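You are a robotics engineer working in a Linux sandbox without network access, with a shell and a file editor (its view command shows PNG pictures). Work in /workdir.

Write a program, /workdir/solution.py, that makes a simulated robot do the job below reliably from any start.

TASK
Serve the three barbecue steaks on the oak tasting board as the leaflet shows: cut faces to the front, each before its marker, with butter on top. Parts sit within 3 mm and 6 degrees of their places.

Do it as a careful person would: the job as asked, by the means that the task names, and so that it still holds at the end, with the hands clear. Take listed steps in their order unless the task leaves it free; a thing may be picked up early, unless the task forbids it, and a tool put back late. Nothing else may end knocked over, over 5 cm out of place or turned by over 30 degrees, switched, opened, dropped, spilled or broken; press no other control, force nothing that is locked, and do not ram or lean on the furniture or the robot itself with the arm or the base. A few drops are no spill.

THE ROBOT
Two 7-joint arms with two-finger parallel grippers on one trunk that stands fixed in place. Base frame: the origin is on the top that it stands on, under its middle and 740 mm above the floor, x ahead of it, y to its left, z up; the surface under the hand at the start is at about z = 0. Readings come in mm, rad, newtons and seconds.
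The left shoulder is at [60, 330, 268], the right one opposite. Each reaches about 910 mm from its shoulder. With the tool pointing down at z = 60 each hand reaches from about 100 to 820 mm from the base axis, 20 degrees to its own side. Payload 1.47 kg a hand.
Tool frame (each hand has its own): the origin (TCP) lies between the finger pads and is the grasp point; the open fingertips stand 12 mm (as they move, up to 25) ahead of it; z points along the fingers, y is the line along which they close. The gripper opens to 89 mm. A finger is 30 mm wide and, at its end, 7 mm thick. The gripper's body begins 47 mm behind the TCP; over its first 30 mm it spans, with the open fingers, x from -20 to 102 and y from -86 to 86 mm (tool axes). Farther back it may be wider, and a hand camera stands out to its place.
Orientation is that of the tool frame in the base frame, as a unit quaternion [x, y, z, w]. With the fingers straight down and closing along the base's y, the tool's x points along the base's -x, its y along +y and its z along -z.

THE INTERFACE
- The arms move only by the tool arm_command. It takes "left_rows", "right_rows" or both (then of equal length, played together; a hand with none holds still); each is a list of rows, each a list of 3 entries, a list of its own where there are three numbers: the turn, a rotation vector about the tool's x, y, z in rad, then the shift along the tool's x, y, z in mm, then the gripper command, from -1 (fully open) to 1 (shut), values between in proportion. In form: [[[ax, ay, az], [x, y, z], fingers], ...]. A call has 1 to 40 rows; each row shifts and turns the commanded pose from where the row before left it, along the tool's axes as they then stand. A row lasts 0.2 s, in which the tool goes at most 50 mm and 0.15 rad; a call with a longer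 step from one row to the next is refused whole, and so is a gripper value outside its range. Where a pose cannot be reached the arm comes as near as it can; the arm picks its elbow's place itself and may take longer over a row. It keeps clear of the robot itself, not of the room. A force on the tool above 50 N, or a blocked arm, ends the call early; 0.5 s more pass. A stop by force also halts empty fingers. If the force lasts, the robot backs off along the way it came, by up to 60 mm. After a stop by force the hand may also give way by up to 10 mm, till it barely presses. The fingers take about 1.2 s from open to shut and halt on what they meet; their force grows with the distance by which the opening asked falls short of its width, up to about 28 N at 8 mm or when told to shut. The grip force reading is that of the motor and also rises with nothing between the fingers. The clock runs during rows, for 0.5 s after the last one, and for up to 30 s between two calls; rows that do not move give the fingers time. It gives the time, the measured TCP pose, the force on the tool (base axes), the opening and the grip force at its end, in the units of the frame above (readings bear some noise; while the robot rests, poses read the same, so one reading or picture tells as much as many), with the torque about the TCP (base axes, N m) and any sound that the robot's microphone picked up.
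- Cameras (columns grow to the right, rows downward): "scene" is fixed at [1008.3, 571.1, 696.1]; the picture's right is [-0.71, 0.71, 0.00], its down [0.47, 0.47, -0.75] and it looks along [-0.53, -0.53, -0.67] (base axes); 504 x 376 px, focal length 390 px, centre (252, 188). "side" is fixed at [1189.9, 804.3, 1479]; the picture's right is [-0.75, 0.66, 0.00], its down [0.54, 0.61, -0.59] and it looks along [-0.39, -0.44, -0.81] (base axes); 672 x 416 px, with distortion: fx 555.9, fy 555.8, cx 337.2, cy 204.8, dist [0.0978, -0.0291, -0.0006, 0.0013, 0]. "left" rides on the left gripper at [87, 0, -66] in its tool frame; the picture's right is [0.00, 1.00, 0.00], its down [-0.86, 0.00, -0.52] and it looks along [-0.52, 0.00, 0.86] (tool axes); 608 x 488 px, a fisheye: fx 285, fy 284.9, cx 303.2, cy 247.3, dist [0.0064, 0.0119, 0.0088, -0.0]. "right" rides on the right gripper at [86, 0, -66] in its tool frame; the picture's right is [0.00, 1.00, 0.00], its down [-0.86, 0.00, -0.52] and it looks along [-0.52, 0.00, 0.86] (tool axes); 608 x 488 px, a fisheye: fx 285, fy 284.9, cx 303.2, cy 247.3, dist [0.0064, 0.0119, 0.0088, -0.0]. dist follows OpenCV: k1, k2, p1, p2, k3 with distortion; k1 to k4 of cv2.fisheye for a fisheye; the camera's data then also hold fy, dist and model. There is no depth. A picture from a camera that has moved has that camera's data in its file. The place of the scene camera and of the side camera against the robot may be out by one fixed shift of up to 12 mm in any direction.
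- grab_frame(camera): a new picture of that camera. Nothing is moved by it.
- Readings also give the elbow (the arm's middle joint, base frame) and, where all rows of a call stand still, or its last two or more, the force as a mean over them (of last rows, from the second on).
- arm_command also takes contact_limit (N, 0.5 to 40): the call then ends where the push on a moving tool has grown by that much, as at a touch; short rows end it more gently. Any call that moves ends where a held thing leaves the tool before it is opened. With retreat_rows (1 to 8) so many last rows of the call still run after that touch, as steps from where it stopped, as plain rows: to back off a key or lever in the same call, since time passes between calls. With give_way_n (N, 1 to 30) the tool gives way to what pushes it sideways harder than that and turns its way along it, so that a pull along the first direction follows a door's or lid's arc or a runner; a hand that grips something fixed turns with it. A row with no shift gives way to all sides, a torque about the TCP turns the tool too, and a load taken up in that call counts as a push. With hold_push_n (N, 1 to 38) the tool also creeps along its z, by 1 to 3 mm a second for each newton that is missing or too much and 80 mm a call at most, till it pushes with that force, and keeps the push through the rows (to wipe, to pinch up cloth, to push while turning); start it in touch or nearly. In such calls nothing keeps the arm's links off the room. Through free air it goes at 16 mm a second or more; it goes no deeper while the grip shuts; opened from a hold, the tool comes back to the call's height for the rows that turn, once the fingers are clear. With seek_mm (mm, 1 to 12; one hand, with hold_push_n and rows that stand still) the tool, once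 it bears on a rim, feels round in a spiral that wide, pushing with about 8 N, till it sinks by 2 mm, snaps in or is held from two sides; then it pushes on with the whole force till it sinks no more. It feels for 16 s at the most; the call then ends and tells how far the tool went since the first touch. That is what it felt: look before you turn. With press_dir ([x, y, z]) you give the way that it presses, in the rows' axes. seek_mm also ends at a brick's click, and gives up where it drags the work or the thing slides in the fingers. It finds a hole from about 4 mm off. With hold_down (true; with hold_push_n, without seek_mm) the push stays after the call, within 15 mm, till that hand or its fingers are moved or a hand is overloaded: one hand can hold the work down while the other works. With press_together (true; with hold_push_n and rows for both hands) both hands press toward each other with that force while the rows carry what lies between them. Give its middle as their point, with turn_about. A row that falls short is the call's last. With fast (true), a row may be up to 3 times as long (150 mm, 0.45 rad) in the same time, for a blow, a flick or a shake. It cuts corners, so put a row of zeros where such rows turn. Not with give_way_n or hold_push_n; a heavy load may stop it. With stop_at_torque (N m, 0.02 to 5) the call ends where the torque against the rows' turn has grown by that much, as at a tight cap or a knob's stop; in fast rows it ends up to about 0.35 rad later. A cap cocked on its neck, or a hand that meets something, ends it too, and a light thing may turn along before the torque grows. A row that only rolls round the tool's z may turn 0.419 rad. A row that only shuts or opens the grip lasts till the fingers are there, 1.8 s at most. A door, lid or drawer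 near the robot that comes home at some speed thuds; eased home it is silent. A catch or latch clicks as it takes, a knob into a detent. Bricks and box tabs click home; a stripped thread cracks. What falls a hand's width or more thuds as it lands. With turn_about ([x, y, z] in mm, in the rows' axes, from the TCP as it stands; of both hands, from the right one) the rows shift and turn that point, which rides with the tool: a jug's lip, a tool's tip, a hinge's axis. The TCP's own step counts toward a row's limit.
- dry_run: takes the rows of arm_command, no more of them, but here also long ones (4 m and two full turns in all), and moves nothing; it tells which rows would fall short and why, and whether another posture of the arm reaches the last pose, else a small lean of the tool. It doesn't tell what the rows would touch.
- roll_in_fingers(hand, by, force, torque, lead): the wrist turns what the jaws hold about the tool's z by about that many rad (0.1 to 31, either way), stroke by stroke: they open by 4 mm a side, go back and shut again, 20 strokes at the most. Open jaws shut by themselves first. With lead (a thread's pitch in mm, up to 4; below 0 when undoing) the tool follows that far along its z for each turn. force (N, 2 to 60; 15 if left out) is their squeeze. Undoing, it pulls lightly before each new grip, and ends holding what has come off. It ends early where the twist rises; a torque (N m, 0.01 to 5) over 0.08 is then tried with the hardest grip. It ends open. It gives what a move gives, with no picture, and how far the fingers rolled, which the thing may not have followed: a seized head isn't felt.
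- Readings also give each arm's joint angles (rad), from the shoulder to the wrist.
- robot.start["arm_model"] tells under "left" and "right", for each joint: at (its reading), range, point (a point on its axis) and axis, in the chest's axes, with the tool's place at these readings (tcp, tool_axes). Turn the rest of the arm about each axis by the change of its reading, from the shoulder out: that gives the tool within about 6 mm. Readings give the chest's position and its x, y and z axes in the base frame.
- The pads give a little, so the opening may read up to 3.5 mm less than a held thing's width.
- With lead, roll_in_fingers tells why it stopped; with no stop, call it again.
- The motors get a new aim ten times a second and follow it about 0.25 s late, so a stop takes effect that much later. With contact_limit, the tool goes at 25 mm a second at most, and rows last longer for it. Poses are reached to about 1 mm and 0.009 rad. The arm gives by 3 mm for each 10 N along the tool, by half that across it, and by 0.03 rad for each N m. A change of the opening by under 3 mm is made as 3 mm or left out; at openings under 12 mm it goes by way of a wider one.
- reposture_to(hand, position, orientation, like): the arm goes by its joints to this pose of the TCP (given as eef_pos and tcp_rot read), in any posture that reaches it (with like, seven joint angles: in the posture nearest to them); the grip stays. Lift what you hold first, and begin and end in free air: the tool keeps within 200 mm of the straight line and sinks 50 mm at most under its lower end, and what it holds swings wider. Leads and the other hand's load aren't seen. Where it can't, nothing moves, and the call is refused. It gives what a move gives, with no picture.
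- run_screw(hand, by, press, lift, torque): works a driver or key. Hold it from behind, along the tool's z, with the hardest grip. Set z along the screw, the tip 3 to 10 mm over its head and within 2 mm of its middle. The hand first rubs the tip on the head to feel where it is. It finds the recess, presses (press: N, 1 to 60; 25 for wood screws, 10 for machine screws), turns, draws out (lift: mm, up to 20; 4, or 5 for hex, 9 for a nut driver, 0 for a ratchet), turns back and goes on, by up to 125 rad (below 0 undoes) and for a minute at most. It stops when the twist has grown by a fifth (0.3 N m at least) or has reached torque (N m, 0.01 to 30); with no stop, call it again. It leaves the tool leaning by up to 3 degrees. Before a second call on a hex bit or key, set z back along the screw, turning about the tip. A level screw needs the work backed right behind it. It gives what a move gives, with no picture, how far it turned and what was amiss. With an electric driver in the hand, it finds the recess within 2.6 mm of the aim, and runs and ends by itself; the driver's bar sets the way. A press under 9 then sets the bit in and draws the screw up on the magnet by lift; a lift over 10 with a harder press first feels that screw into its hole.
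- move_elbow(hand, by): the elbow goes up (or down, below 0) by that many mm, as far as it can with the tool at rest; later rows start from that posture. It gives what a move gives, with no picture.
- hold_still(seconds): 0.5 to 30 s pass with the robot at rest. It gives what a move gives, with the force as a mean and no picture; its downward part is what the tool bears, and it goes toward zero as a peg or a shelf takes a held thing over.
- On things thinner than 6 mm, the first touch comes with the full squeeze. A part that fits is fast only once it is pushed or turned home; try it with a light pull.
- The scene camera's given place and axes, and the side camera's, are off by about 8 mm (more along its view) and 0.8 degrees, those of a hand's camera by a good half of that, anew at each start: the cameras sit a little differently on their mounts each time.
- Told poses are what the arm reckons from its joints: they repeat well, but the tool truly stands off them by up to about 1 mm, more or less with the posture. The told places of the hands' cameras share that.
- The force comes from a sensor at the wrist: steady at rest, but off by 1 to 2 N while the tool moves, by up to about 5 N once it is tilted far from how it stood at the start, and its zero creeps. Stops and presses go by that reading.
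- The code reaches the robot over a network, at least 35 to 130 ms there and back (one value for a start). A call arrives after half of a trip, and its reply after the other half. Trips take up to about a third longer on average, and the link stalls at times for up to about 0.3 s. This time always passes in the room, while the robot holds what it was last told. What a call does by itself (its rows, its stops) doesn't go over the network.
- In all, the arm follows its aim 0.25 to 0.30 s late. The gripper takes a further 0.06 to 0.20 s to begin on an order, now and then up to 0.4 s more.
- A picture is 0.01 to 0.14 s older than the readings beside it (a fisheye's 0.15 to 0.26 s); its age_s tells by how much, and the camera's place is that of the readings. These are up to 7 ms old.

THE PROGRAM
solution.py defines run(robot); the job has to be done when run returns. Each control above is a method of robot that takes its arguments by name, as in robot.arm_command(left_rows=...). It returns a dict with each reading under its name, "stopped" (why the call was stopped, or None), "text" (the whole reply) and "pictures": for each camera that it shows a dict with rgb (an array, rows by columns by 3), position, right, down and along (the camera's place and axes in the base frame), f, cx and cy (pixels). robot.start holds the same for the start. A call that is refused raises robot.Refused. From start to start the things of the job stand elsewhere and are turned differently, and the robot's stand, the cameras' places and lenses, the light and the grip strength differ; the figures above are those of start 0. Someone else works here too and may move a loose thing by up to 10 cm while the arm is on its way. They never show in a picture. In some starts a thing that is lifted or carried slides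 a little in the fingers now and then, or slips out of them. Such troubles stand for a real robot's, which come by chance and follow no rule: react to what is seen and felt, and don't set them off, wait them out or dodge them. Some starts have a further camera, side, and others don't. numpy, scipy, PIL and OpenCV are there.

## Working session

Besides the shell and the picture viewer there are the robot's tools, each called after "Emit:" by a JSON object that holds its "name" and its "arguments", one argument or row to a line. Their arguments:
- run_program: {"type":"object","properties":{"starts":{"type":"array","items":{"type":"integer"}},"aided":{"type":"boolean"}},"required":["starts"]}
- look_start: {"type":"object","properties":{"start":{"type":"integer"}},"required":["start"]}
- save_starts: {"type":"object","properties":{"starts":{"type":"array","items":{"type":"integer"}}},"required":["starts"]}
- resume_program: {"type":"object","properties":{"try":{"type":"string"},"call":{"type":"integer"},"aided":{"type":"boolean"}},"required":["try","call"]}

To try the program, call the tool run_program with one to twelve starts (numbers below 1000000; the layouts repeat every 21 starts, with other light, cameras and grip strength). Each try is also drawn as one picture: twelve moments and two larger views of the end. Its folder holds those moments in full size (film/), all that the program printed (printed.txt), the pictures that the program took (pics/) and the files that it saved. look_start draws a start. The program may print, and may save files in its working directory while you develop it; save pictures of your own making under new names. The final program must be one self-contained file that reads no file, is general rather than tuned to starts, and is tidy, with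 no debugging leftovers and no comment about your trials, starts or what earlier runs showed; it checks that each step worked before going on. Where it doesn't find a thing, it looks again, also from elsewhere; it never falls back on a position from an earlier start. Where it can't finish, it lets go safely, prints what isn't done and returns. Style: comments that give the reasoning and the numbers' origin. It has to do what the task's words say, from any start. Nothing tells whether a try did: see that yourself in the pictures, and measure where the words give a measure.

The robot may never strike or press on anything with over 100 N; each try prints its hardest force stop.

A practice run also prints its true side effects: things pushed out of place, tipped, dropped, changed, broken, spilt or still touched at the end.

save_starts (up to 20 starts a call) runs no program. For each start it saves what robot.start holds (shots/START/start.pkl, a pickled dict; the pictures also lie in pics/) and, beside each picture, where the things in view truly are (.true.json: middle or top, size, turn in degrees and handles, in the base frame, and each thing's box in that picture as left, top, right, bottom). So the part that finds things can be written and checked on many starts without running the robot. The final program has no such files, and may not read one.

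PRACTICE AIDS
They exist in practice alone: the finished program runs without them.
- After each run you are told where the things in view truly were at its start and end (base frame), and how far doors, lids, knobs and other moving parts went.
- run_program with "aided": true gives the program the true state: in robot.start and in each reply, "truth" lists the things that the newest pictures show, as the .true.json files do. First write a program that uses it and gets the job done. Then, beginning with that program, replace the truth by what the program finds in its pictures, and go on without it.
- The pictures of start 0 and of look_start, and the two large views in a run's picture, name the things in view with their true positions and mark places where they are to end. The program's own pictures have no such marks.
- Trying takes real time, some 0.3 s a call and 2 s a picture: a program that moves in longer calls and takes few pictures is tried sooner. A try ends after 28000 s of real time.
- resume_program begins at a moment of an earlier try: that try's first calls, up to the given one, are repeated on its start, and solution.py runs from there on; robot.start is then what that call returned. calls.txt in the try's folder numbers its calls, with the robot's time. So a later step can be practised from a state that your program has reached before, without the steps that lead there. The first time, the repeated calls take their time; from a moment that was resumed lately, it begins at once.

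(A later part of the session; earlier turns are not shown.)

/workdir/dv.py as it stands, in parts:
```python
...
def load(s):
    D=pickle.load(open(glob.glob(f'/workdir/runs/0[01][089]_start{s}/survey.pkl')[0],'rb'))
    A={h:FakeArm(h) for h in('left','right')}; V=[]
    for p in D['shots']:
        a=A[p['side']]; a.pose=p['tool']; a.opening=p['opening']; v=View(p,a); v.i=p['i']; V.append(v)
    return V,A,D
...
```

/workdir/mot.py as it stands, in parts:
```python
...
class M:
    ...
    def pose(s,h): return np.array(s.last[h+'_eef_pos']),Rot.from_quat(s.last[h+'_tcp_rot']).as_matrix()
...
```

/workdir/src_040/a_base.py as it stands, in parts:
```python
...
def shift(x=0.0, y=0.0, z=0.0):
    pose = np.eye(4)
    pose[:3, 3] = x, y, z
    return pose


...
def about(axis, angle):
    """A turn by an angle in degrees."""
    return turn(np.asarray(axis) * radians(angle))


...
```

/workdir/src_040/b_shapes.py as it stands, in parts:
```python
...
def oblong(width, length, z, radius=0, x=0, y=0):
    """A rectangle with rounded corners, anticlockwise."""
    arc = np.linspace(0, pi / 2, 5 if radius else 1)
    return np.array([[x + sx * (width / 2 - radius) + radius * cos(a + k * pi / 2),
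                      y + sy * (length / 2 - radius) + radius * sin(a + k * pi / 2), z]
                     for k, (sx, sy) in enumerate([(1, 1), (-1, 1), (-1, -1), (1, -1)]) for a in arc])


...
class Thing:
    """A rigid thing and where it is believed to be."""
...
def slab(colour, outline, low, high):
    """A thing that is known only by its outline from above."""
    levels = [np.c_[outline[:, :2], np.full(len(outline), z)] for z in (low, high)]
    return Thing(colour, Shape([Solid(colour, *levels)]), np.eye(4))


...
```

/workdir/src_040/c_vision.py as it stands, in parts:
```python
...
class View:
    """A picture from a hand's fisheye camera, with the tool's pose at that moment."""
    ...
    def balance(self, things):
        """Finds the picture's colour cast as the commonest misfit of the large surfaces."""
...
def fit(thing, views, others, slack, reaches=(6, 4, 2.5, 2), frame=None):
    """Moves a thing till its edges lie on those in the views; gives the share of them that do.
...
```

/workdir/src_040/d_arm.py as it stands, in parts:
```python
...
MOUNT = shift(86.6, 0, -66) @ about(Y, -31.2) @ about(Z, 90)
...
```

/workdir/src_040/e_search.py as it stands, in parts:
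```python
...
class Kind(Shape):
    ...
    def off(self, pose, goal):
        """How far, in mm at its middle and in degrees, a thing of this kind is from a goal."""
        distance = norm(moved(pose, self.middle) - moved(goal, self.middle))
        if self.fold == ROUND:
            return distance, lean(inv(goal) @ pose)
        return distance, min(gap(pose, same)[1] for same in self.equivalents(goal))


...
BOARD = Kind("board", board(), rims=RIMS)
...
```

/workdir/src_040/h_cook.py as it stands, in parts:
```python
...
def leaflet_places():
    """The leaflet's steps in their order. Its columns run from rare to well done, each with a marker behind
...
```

```bash
cd /workdir && sed -n 295,312p solution.py && grep -n "def off" -A22 solution.py && grep -n "def board" -A28 solution.py | head -60 && sed -n 1735,1760p solution.py && cat rd.py | head -30 && python - <<'EOF'
import cv2,glob,numpy as np
fs=sorted(glob.glob('/workdir/runs/041_start385/pics/*.png'),key=lambda f:int(f.split('/')[-1].split('_')[0]))[-9:]
o=[]
for f in fs:
    im=cv2.imread(f); im=cv2.resize(im,(608,488)); cv2.putText(im,f.split('/')[-1],(4,18),0,.6,(0,255,255),2); o.append(im)
cv2.imwrite('/workdir/v/b385.png',np.vstack([np.hstack(o[i:i+3]) for i in (0,3,6)]))
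EOF
```

```text
            turned("walnut", (76.6, 25.5), (82, 39.1), (96.3, 39.1), (101.5, 30), (104, 12)),
            turned("walnut", (104, 10), (111, 6))]


def brush():
    return [turned("bristle", (97, 14.7), (114, 22), (125.5, 22.3), (129, 16.8)),
            turned("white", (83, 14.7), (97, 14.7)), turned("handle", (0, 8.5), (1.8, 11.8), (83, 11.8))]


def gripper(opening):
    """The hand in its tool frame, sized after the robot's description and the hand's own pictures: pads first,
    then links and body, last what its own camera never sees."""
    tip, inner = fingertip(opening), opening / 2
    pads, links = [], []
    for side in (1, -1):
        pads += [block("hand", (-15.5, 15.5), (side * inner, side * (inner + 7.5)), (tip - 9, tip)),
                 block("hand", (-15.5, 15.5), (side * inner, side * (inner + 14)), (tip - 46, tip - 8))]
        corners = [(inner, tip - 40), (inner + 18, tip - 38), (inner + 44, tip - 66), (inner + 44, tip - 80),
918:    def off(self, pose, goal):
919-        """How far, in mm at its middle and in degrees, a thing of this kind is from a goal."""
920-        distance = norm(moved(pose, self.middle) - moved(goal, self.middle))
921-        if self.fold == ROUND:
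922-            return distance, lean(inv(goal) @ pose)
923-        return distance, min(gap(pose, same)[1] for same in self.equivalents(goal))
924-
925-
926-ROUND = 0  # as a fold: the same at every turn
927-BOARD = Kind("board", board(), rims=RIMS)
928-LEAFLET = Kind("leaflet", leaflet())
929-TRAYS = [Kind("pine tray", pine_tray()), Kind("white tray", white_tray())]
930-DISH = Kind("dish", dish(), [(X, 90)], 2)
931-STEAKS = [Kind(f"{name} steak", steak(name), [(Y, 40), (Y, -40), (Y, 90), (Y, -90), (X, 180)])
932-          for name in ("rare", "medium", "well")]
933-BUTTER = Kind("butter", butter(), [(X, 40), (X, 90)], ROUND)
934-MARKERS = [Kind(f"{name} marker", marker(colour), [(X, 90)], 2)
935-           for name, colour in (("rare", "red"), ("medium", "pink"), ("well", "brown"))]
936-DIPS = [Kind(f"{name} dip", dip(cup, filling), [(X, 20), (X, 90)], ROUND) for name, cup, filling in
937-        (("barbecue", "green", "barbecue"), ("chili", "white", "chili"), ("horseradish", "orange", "cream"))]
938-BOTTLE = Kind("bottle", bottle(), [(X, 90), (Y, 90)], 2)
939-MILL = Kind("mill", mill(), [(X, 91.5)], ROUND)
940-BRUSH = Kind("brush", brush(), [(X, 87.5)], ROUND)
400:def board():
401-    return [block("oak", (-165, 165), (-105, 105), (0, BOARD_TOP))]
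402-
403-
404-def pine_tray():
405-    return [block("pine", (-119.4, 119.4), (-149.5, 149.5), (0, 8.8)),
406-            block("pine", (-110, 110), (103.3, 126.7), (8.8, 25))]
407-
408-
409-def white_tray():
410-    return [block("tray", (-119.4, 119.4), (-149.5, 149.5), (0, 8.8)), block("tray", (64, 96), (89, 121), (8.8, 35))]
411-
412-
413-def leaflet():
414-    return [Solid("paper", oblong(420, 2, 0), oblong(420, 2, 283, y=147))]
415-
416-
417-# Points along the leaflet's top edge and the upper halves of its sides.
418-LEAFLET_EDGES = np.vstack([np.linspace((-210, 147, 283), (210, 147, 283), 43)]
419-                          + [np.linspace((x, 73, 141), (x, 147, 283), 16) for x in (-210, 210)])
420-
421-
422-# ---------------------------------------------------------------- pictures
423-
424-COARSE = 3  # pictures are searched at a third of their resolution
425-
426-
427-class View:
428-    """A picture from a hand's fisheye camera, with the tool's pose at that moment."""
    def __init__(self, kind, x, y, z, rim=BOARD_TOP, on=None):
        self.kind, self.pose, self.rim, self.on = kind, shift(x, y, z), rim, on
        # The task allows 3 mm and 6 degrees. Part of that is kept for the error of seeing, less where a pocket
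        # leaves the part under a mm of play anyway.
        self.limits = (2.0, 4.5) if on else (2.6, 5.2)


def leaflet_places():
    """The leaflet's steps in their order. Its columns run from rare to well done, each with a marker behind
    and a dip in front; the butter sits in the middle of the steak's top, 5 mm behind that of the dish.
    The places are the middles of the pockets in RIMS, at the heights at which the parts rest in them."""
    dishes = [Place(DISH, x, 12, 15) for x in COLUMNS]
    steaks = [Place(kind, x, 12, 20, 33, on) for kind, x, on in zip(STEAKS, COLUMNS, dishes)]
    butter = [Place(BUTTER, x, 17, 48.5, 48.5, on) for x, on in zip(COLUMNS, steaks)]
    markers = [Place(kind, x, 86, 6) for kind, x in zip(MARKERS, COLUMNS)]
    dips = [Place(kind, x, -74, 14) for kind, x in zip(DIPS, COLUMNS)]
    tools = [Place(BOTTLE, 124, 72, 8), Place(MILL, 124, 0, 8), Place(BRUSH, 124, -68, 0)]
    return dishes + steaks + butter + markers + dips + tools


class Cook(Scout):
    """Serves the places one by one."""

    def __init__(self, robot):
        super().__init__(robot, leaflet_places())
        self.troubles = Trouble, robot.Refused
import pickle,numpy as np,glob
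np.set_printoptions(precision=2,suppress=True,linewidth=220)
def many(p):
    o=[]
    with open(p,'rb') as f:
        while True:
            try:o.append(pickle.load(f))
            except EOFError: return o
exec(open('/workdir/dv.py').read())
class Rob:
    def __init__(s,start): s.start=start
class Run:
    def __init__(s,d):
        s.d=d=glob.glob(f'/workdir/runs/{d}*')[0]; s.start=pickle.load(open(d+'/start.pkl','rb')); s.C=many(d+'/calls.pkl'); s.P=many(d+'/views.pkl'); s.E=many(d+'/events.pkl')
        s.arms={h:Arm(Rob(s.start),h) for h in('left','right')}
        for h in s.arms: s.arms[h].mount=s.E[-1]['state']['mounts'][h]
    def things(s,state): return [Thing(n,KINDS[n] if c is None else Shape([Solid(n,c)]),p) for n,p,c in state['things']]
    def view(s,i,bal=True):
        p=dict(s.P[i]); p['rgb']=cv2.imdecode(p['png'],1); a=s.arms[p['side']]; a.pose=p['tool']; a.opening=p['opening']; v=View(p,a); v.T=s.things(p['state']); v.call=p['call']
        if bal: v.balance(v.T)
        return v
TN={'dish':'cast iron dish','well steak':'well done steak','butter':'herb butter round','well marker':'well done marker','barbecue dip':'barbecue sauce dip','chili dip':'chili flakes dip'}
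def true_of(truth,name,centre):
    c=[x for x in truth if x['name']==TN.get(name,name)]
    return min(c,key=lambda x:norm(centre-x['centre'])) if c else None
log=lambda *a,**k: None
```

View /workdir/v/b385.png

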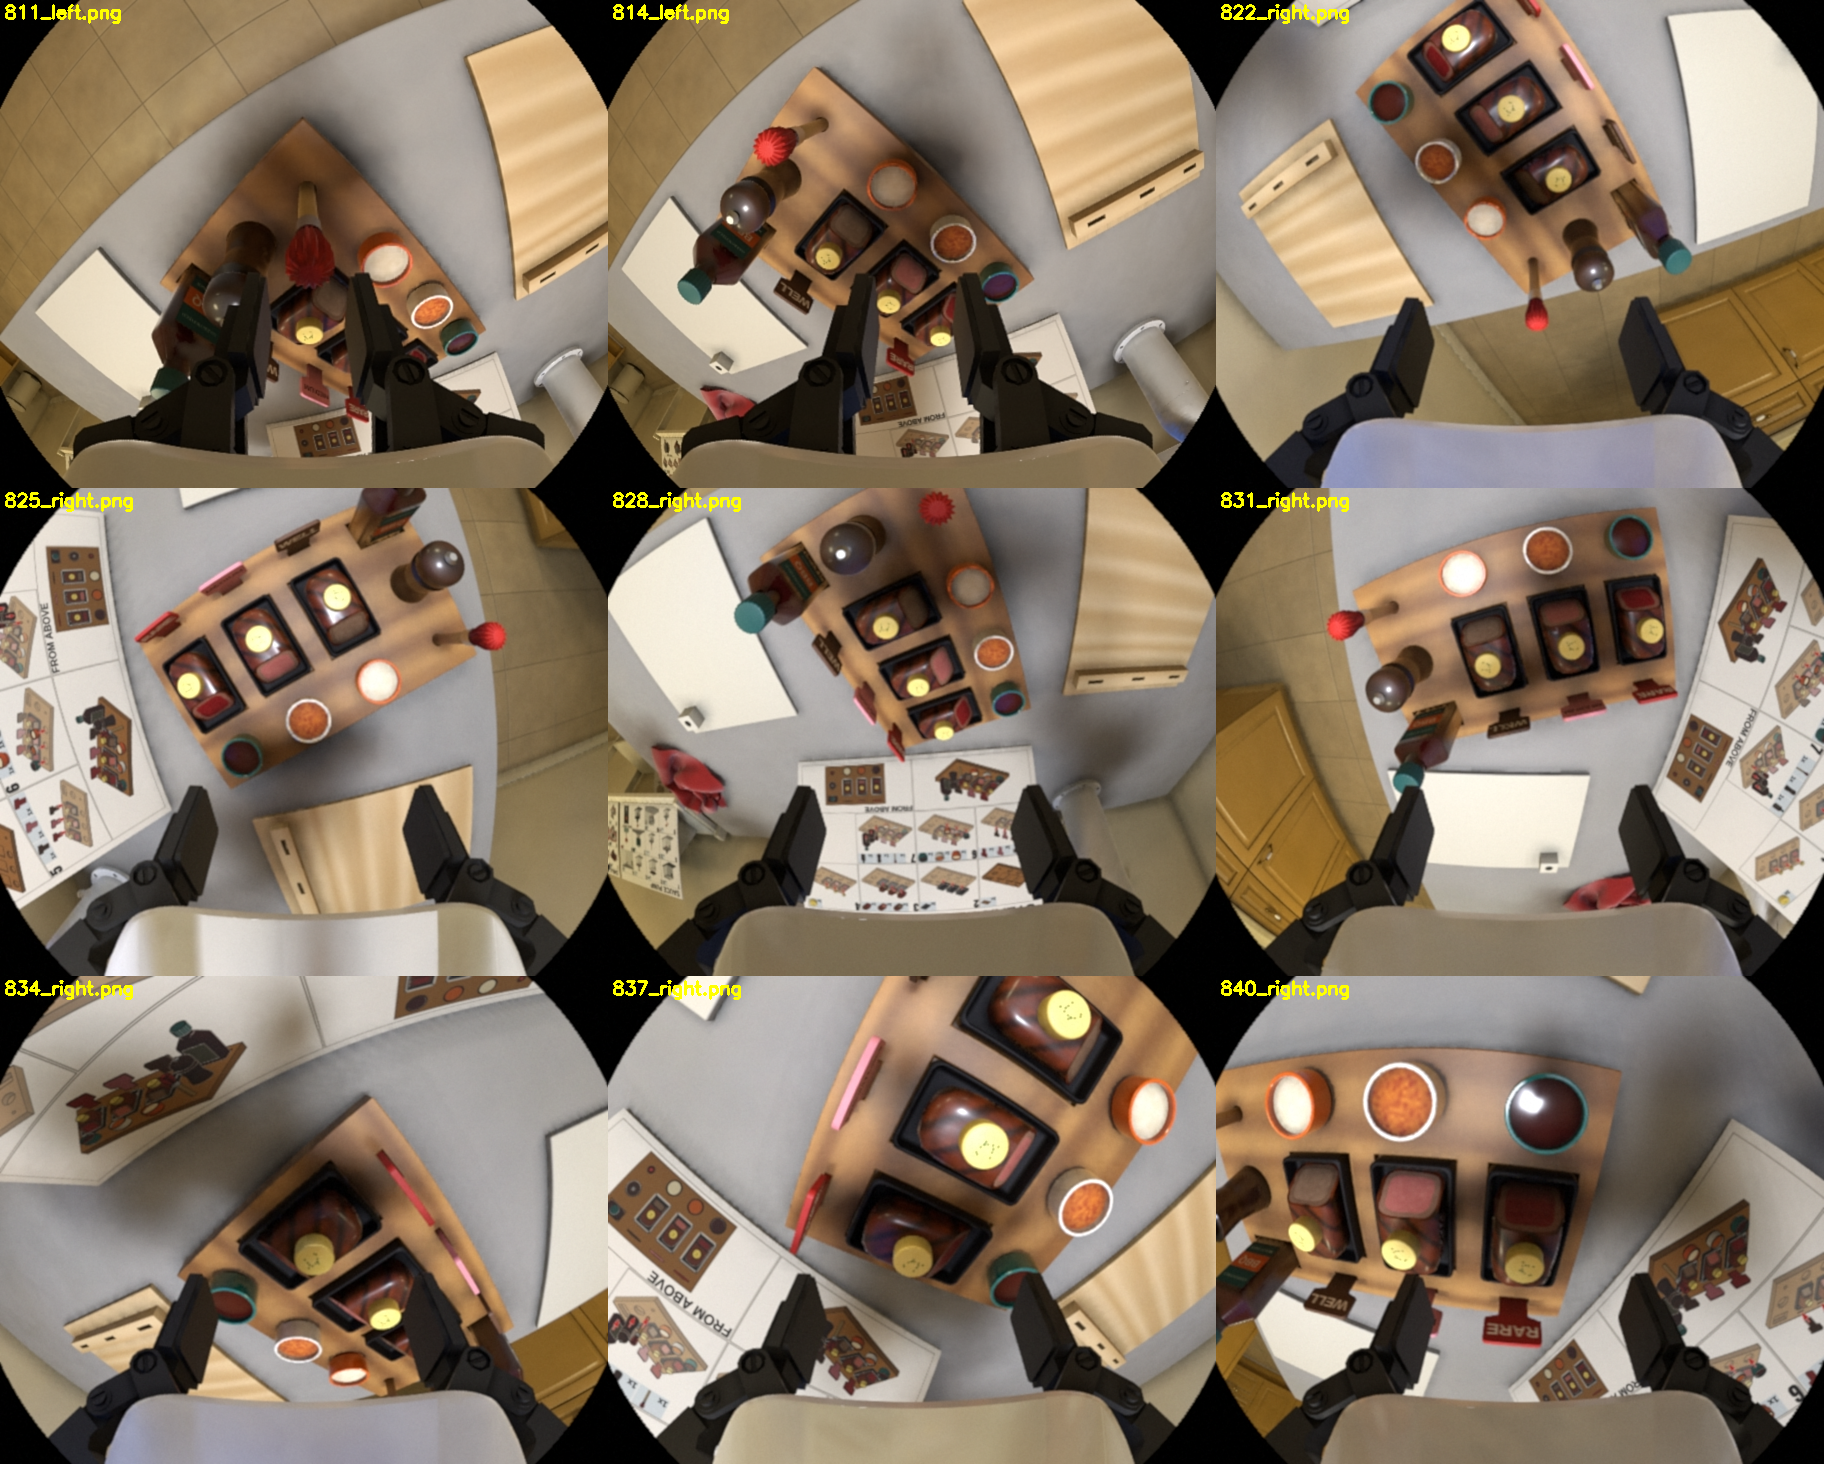

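```bash
cd /workdir && export OMP_NUM_THREADS=1 OPENBLAS_NUM_THREADS=1 && cat > tall2.py <<'EOF'
"""free fits of bottle, mill and brush in all pictures taken after the last part was let go; spread = leaving one view out"""
from rd import *
import json,types
from PIL import Image
ends={l.split()[0]:eval(l.split()[1]) for l in open('/workdir/ends.txt')}
for s in sys.argv[1:]:
    d=sorted(glob.glob(f'/workdir/runs/*_start{s}'))[-1]; num=lambda f:int(f.split('/')[-1].split('_')[0]); fs=sorted(glob.glob(d+'/pics/*.json'),key=num); b=ends[s]
    k=len(fs)-1
    while k>0 and num(fs[k])-num(fs[k-1])<=10 and len(fs)-k<9: k-=1
    fs=fs[k:]
    B=Thing('board',BOARD,shift(b[0],b[1],0)@about(Z,b[3])); P=[Thing(p.kind.name,p.kind,B.pose@p.pose) for p in leaflet_places()]; T=[slab('table',oblong(1400,1400,0),-30,0),B]+P; V=[]
    for f in fs:
        j=json.load(open(f)); j['rgb']=np.array(Image.open(f[:-4]+'png').convert('RGB')); e=shift(*j['position']); e[:3,:3]=Rotation.from_matrix(np.array([j['right'],j['down'],j['along']]).T).as_matrix()
        a=types.SimpleNamespace(pose=e@inv(MOUNT),load=None,opening=89,mount=MOUNT); v=View(j,a); v.balance(T)
        for _ in range(3):
            best=(0,None)
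            for x,y in itertools.product((0,-8,8),repeat=2) if _==0 else [(0,0)]:
                g=Thing('board',BOARD,shift(x,y)@B.pose); sh=fit(g,[v],[t for t in T if t is not B],(8,8,6,1,1,1),(12,9,6,4,3,2,2) if _==0 else (3,2,2)); best=max(best,(sh,g.pose),key=lambda q:q[0])
            if best[1] is None: break
            v.tool=B.pose@inv(best[1])@v.tool; v.hand.pose=v.tool
        if best[0]>.5: V.append(v)
    def one(t,W):
        g=Thing(t.name,t.shape,t.pose); fit(g,W,[x for x in T if x is not t],(5,5,5,8,8,8),(6,4,3,2,2)); return t.shape.off(g.pose,t.pose)
    o=[]
    for t in P[15:]:
        r=one(t,V); L=np.array([one(t,V[:i]+V[i+1:]) for i in range(len(V))]); o.append(f'{t.name} {r[0]:.1f} mm ({L[:,0].min():.1f}-{L[:,0].max():.1f}) {r[1]:.1f} deg (max {L[:,1].max():.1f})')
    print(s,len(V),'of',len(fs),'views:',' | '.join(o),flush=True)
EOF
nproc; seq 370 390 | timeout 560 xargs -P 4 -n 1 python tall2.py | sort
```

```text
1
370 4 of 4 views: bottle 1.8 mm (1.4-2.9) 2.3 deg (max 4.2) | mill 1.1 mm (0.9-2.4) 1.1 deg (max 2.1) | brush 1.2 mm (1.0-2.3) 0.4 deg (max 1.3)
371 9 of 9 views: bottle 0.9 mm (0.8-1.1) 3.6 deg (max 5.8) | mill 0.7 mm (0.2-0.9) 0.3 deg (max 0.8) | brush 1.0 mm (0.8-1.2) 0.6 deg (max 0.7)
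372 6 of 6 views: bottle 1.4 mm (1.2-1.6) 2.2 deg (max 3.4) | mill 0.4 mm (0.3-0.7) 1.1 deg (max 1.5) | brush 0.9 mm (0.5-1.1) 0.4 deg (max 0.6)
373 6 of 6 views: bottle 0.7 mm (0.6-1.1) 2.2 deg (max 3.1) | mill 0.4 mm (0.3-0.7) 1.0 deg (max 1.2) | brush 0.8 mm (0.4-0.9) 0.4 deg (max 0.6)
374 6 of 6 views: bottle 1.0 mm (0.6-1.4) 2.7 deg (max 3.0) | mill 0.7 mm (0.6-0.8) 0.9 deg (max 1.2) | brush 0.7 mm (0.5-1.0) 0.4 deg (max 0.7)
375 6 of 6 views: bottle 2.0 mm (1.0-2.6) 4.8 deg (max 5.1) | mill 0.9 mm (0.6-1.3) 1.3 deg (max 1.6) | brush 0.7 mm (0.6-0.9) 0.5 deg (max 0.7)
376 6 of 6 views: bottle 1.2 mm (0.4-2.1) 3.9 deg (max 4.4) | mill 0.7 mm (0.5-1.0) 0.6 deg (max 1.1) | brush 0.7 mm (0.2-1.0) 0.5 deg (max 0.7)
377 6 of 6 views: bottle 0.8 mm (0.8-1.1) 2.9 deg (max 3.4) | mill 1.3 mm (0.7-1.4) 1.3 deg (max 1.5) | brush 1.7 mm (1.4-1.9) 0.4 deg (max 0.6)
378 6 of 6 views: bottle 0.9 mm (0.7-1.7) 3.5 deg (max 4.9) | mill 0.9 mm (1.0-1.1) 1.4 deg (max 1.7) | brush 0.6 mm (0.5-1.0) 0.2 deg (max 0.7)
379 5 of 7 views: bottle 0.4 mm (0.3-0.9) 0.9 deg (max 1.4) | mill 0.5 mm (0.5-0.6) 0.6 deg (max 1.0) | brush 0.9 mm (0.8-1.2) 0.1 deg (max 0.3)
380 9 of 9 views: bottle 0.4 mm (0.4-0.7) 3.4 deg (max 4.3) | mill 0.8 mm (0.7-0.9) 0.6 deg (max 0.7) | brush 1.1 mm (0.9-1.3) 0.2 deg (max 0.3)
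381 6 of 6 views: bottle 1.8 mm (1.8-2.2) 2.6 deg (max 3.2) | mill 0.8 mm (0.7-1.1) 0.7 deg (max 1.0) | brush 0.5 mm (0.4-0.6) 0.4 deg (max 0.7)
382 6 of 6 views: bottle 1.9 mm (1.5-2.5) 4.3 deg (max 5.1) | mill 0.5 mm (0.4-0.6) 0.8 deg (max 1.1) | brush 0.4 mm (0.3-0.4) 0.2 deg (max 0.5)
383 6 of 6 views: bottle 1.3 mm (1.0-2.3) 4.5 deg (max 4.7) | mill 0.8 mm (0.6-1.0) 1.0 deg (max 1.4) | brush 0.4 mm (0.2-0.6) 0.2 deg (max 0.3)
384 6 of 6 views: bottle 1.9 mm (1.5-2.1) 3.9 deg (max 4.6) | mill 0.9 mm (0.7-1.0) 0.9 deg (max 1.2) | brush 1.0 mm (1.0-1.1) 0.3 deg (max 0.5)
385 8 of 9 views: bottle 0.7 mm (0.6-1.2) 1.8 deg (max 2.4) | mill 0.3 mm (0.3-0.8) 0.1 deg (max 0.5) | brush 0.8 mm (0.6-0.9) 0.2 deg (max 0.5)
386 6 of 6 views: bottle 1.0 mm (0.7-1.6) 1.3 deg (max 2.0) | mill 0.3 mm (0.3-1.1) 1.4 deg (max 2.0) | brush 1.0 mm (0.5-1.3) 0.2 deg (max 0.6)
387 9 of 9 views: bottle 0.2 mm (0.1-0.3) 2.4 deg (max 3.4) | mill 0.5 mm (0.4-0.8) 0.8 deg (max 1.3) | brush 1.1 mm (0.8-1.2) 0.1 deg (max 0.2)
388 9 of 9 views: bottle 0.2 mm (0.1-0.3) 2.4 deg (max 3.3) | mill 0.6 mm (0.5-0.7) 0.8 deg (max 1.2) | brush 0.5 mm (0.3-1.0) 0.5 deg (max 0.7)
389 6 of 6 views: bottle 0.8 mm (0.5-1.5) 2.3 deg (max 3.6) | mill 0.4 mm (0.2-0.7) 0.7 deg (max 1.0) | brush 0.8 mm (0.2-1.0) 0.4 deg (max 0.7)
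390 6 of 6 views: bottle 1.4 mm (0.9-1.8) 3.1 deg (max 3.6) | mill 1.0 mm (0.8-1.3) 1.0 deg (max 1.3) | brush 0.6 mm (0.6-0.8) 0.7 deg (max 1.1)
```

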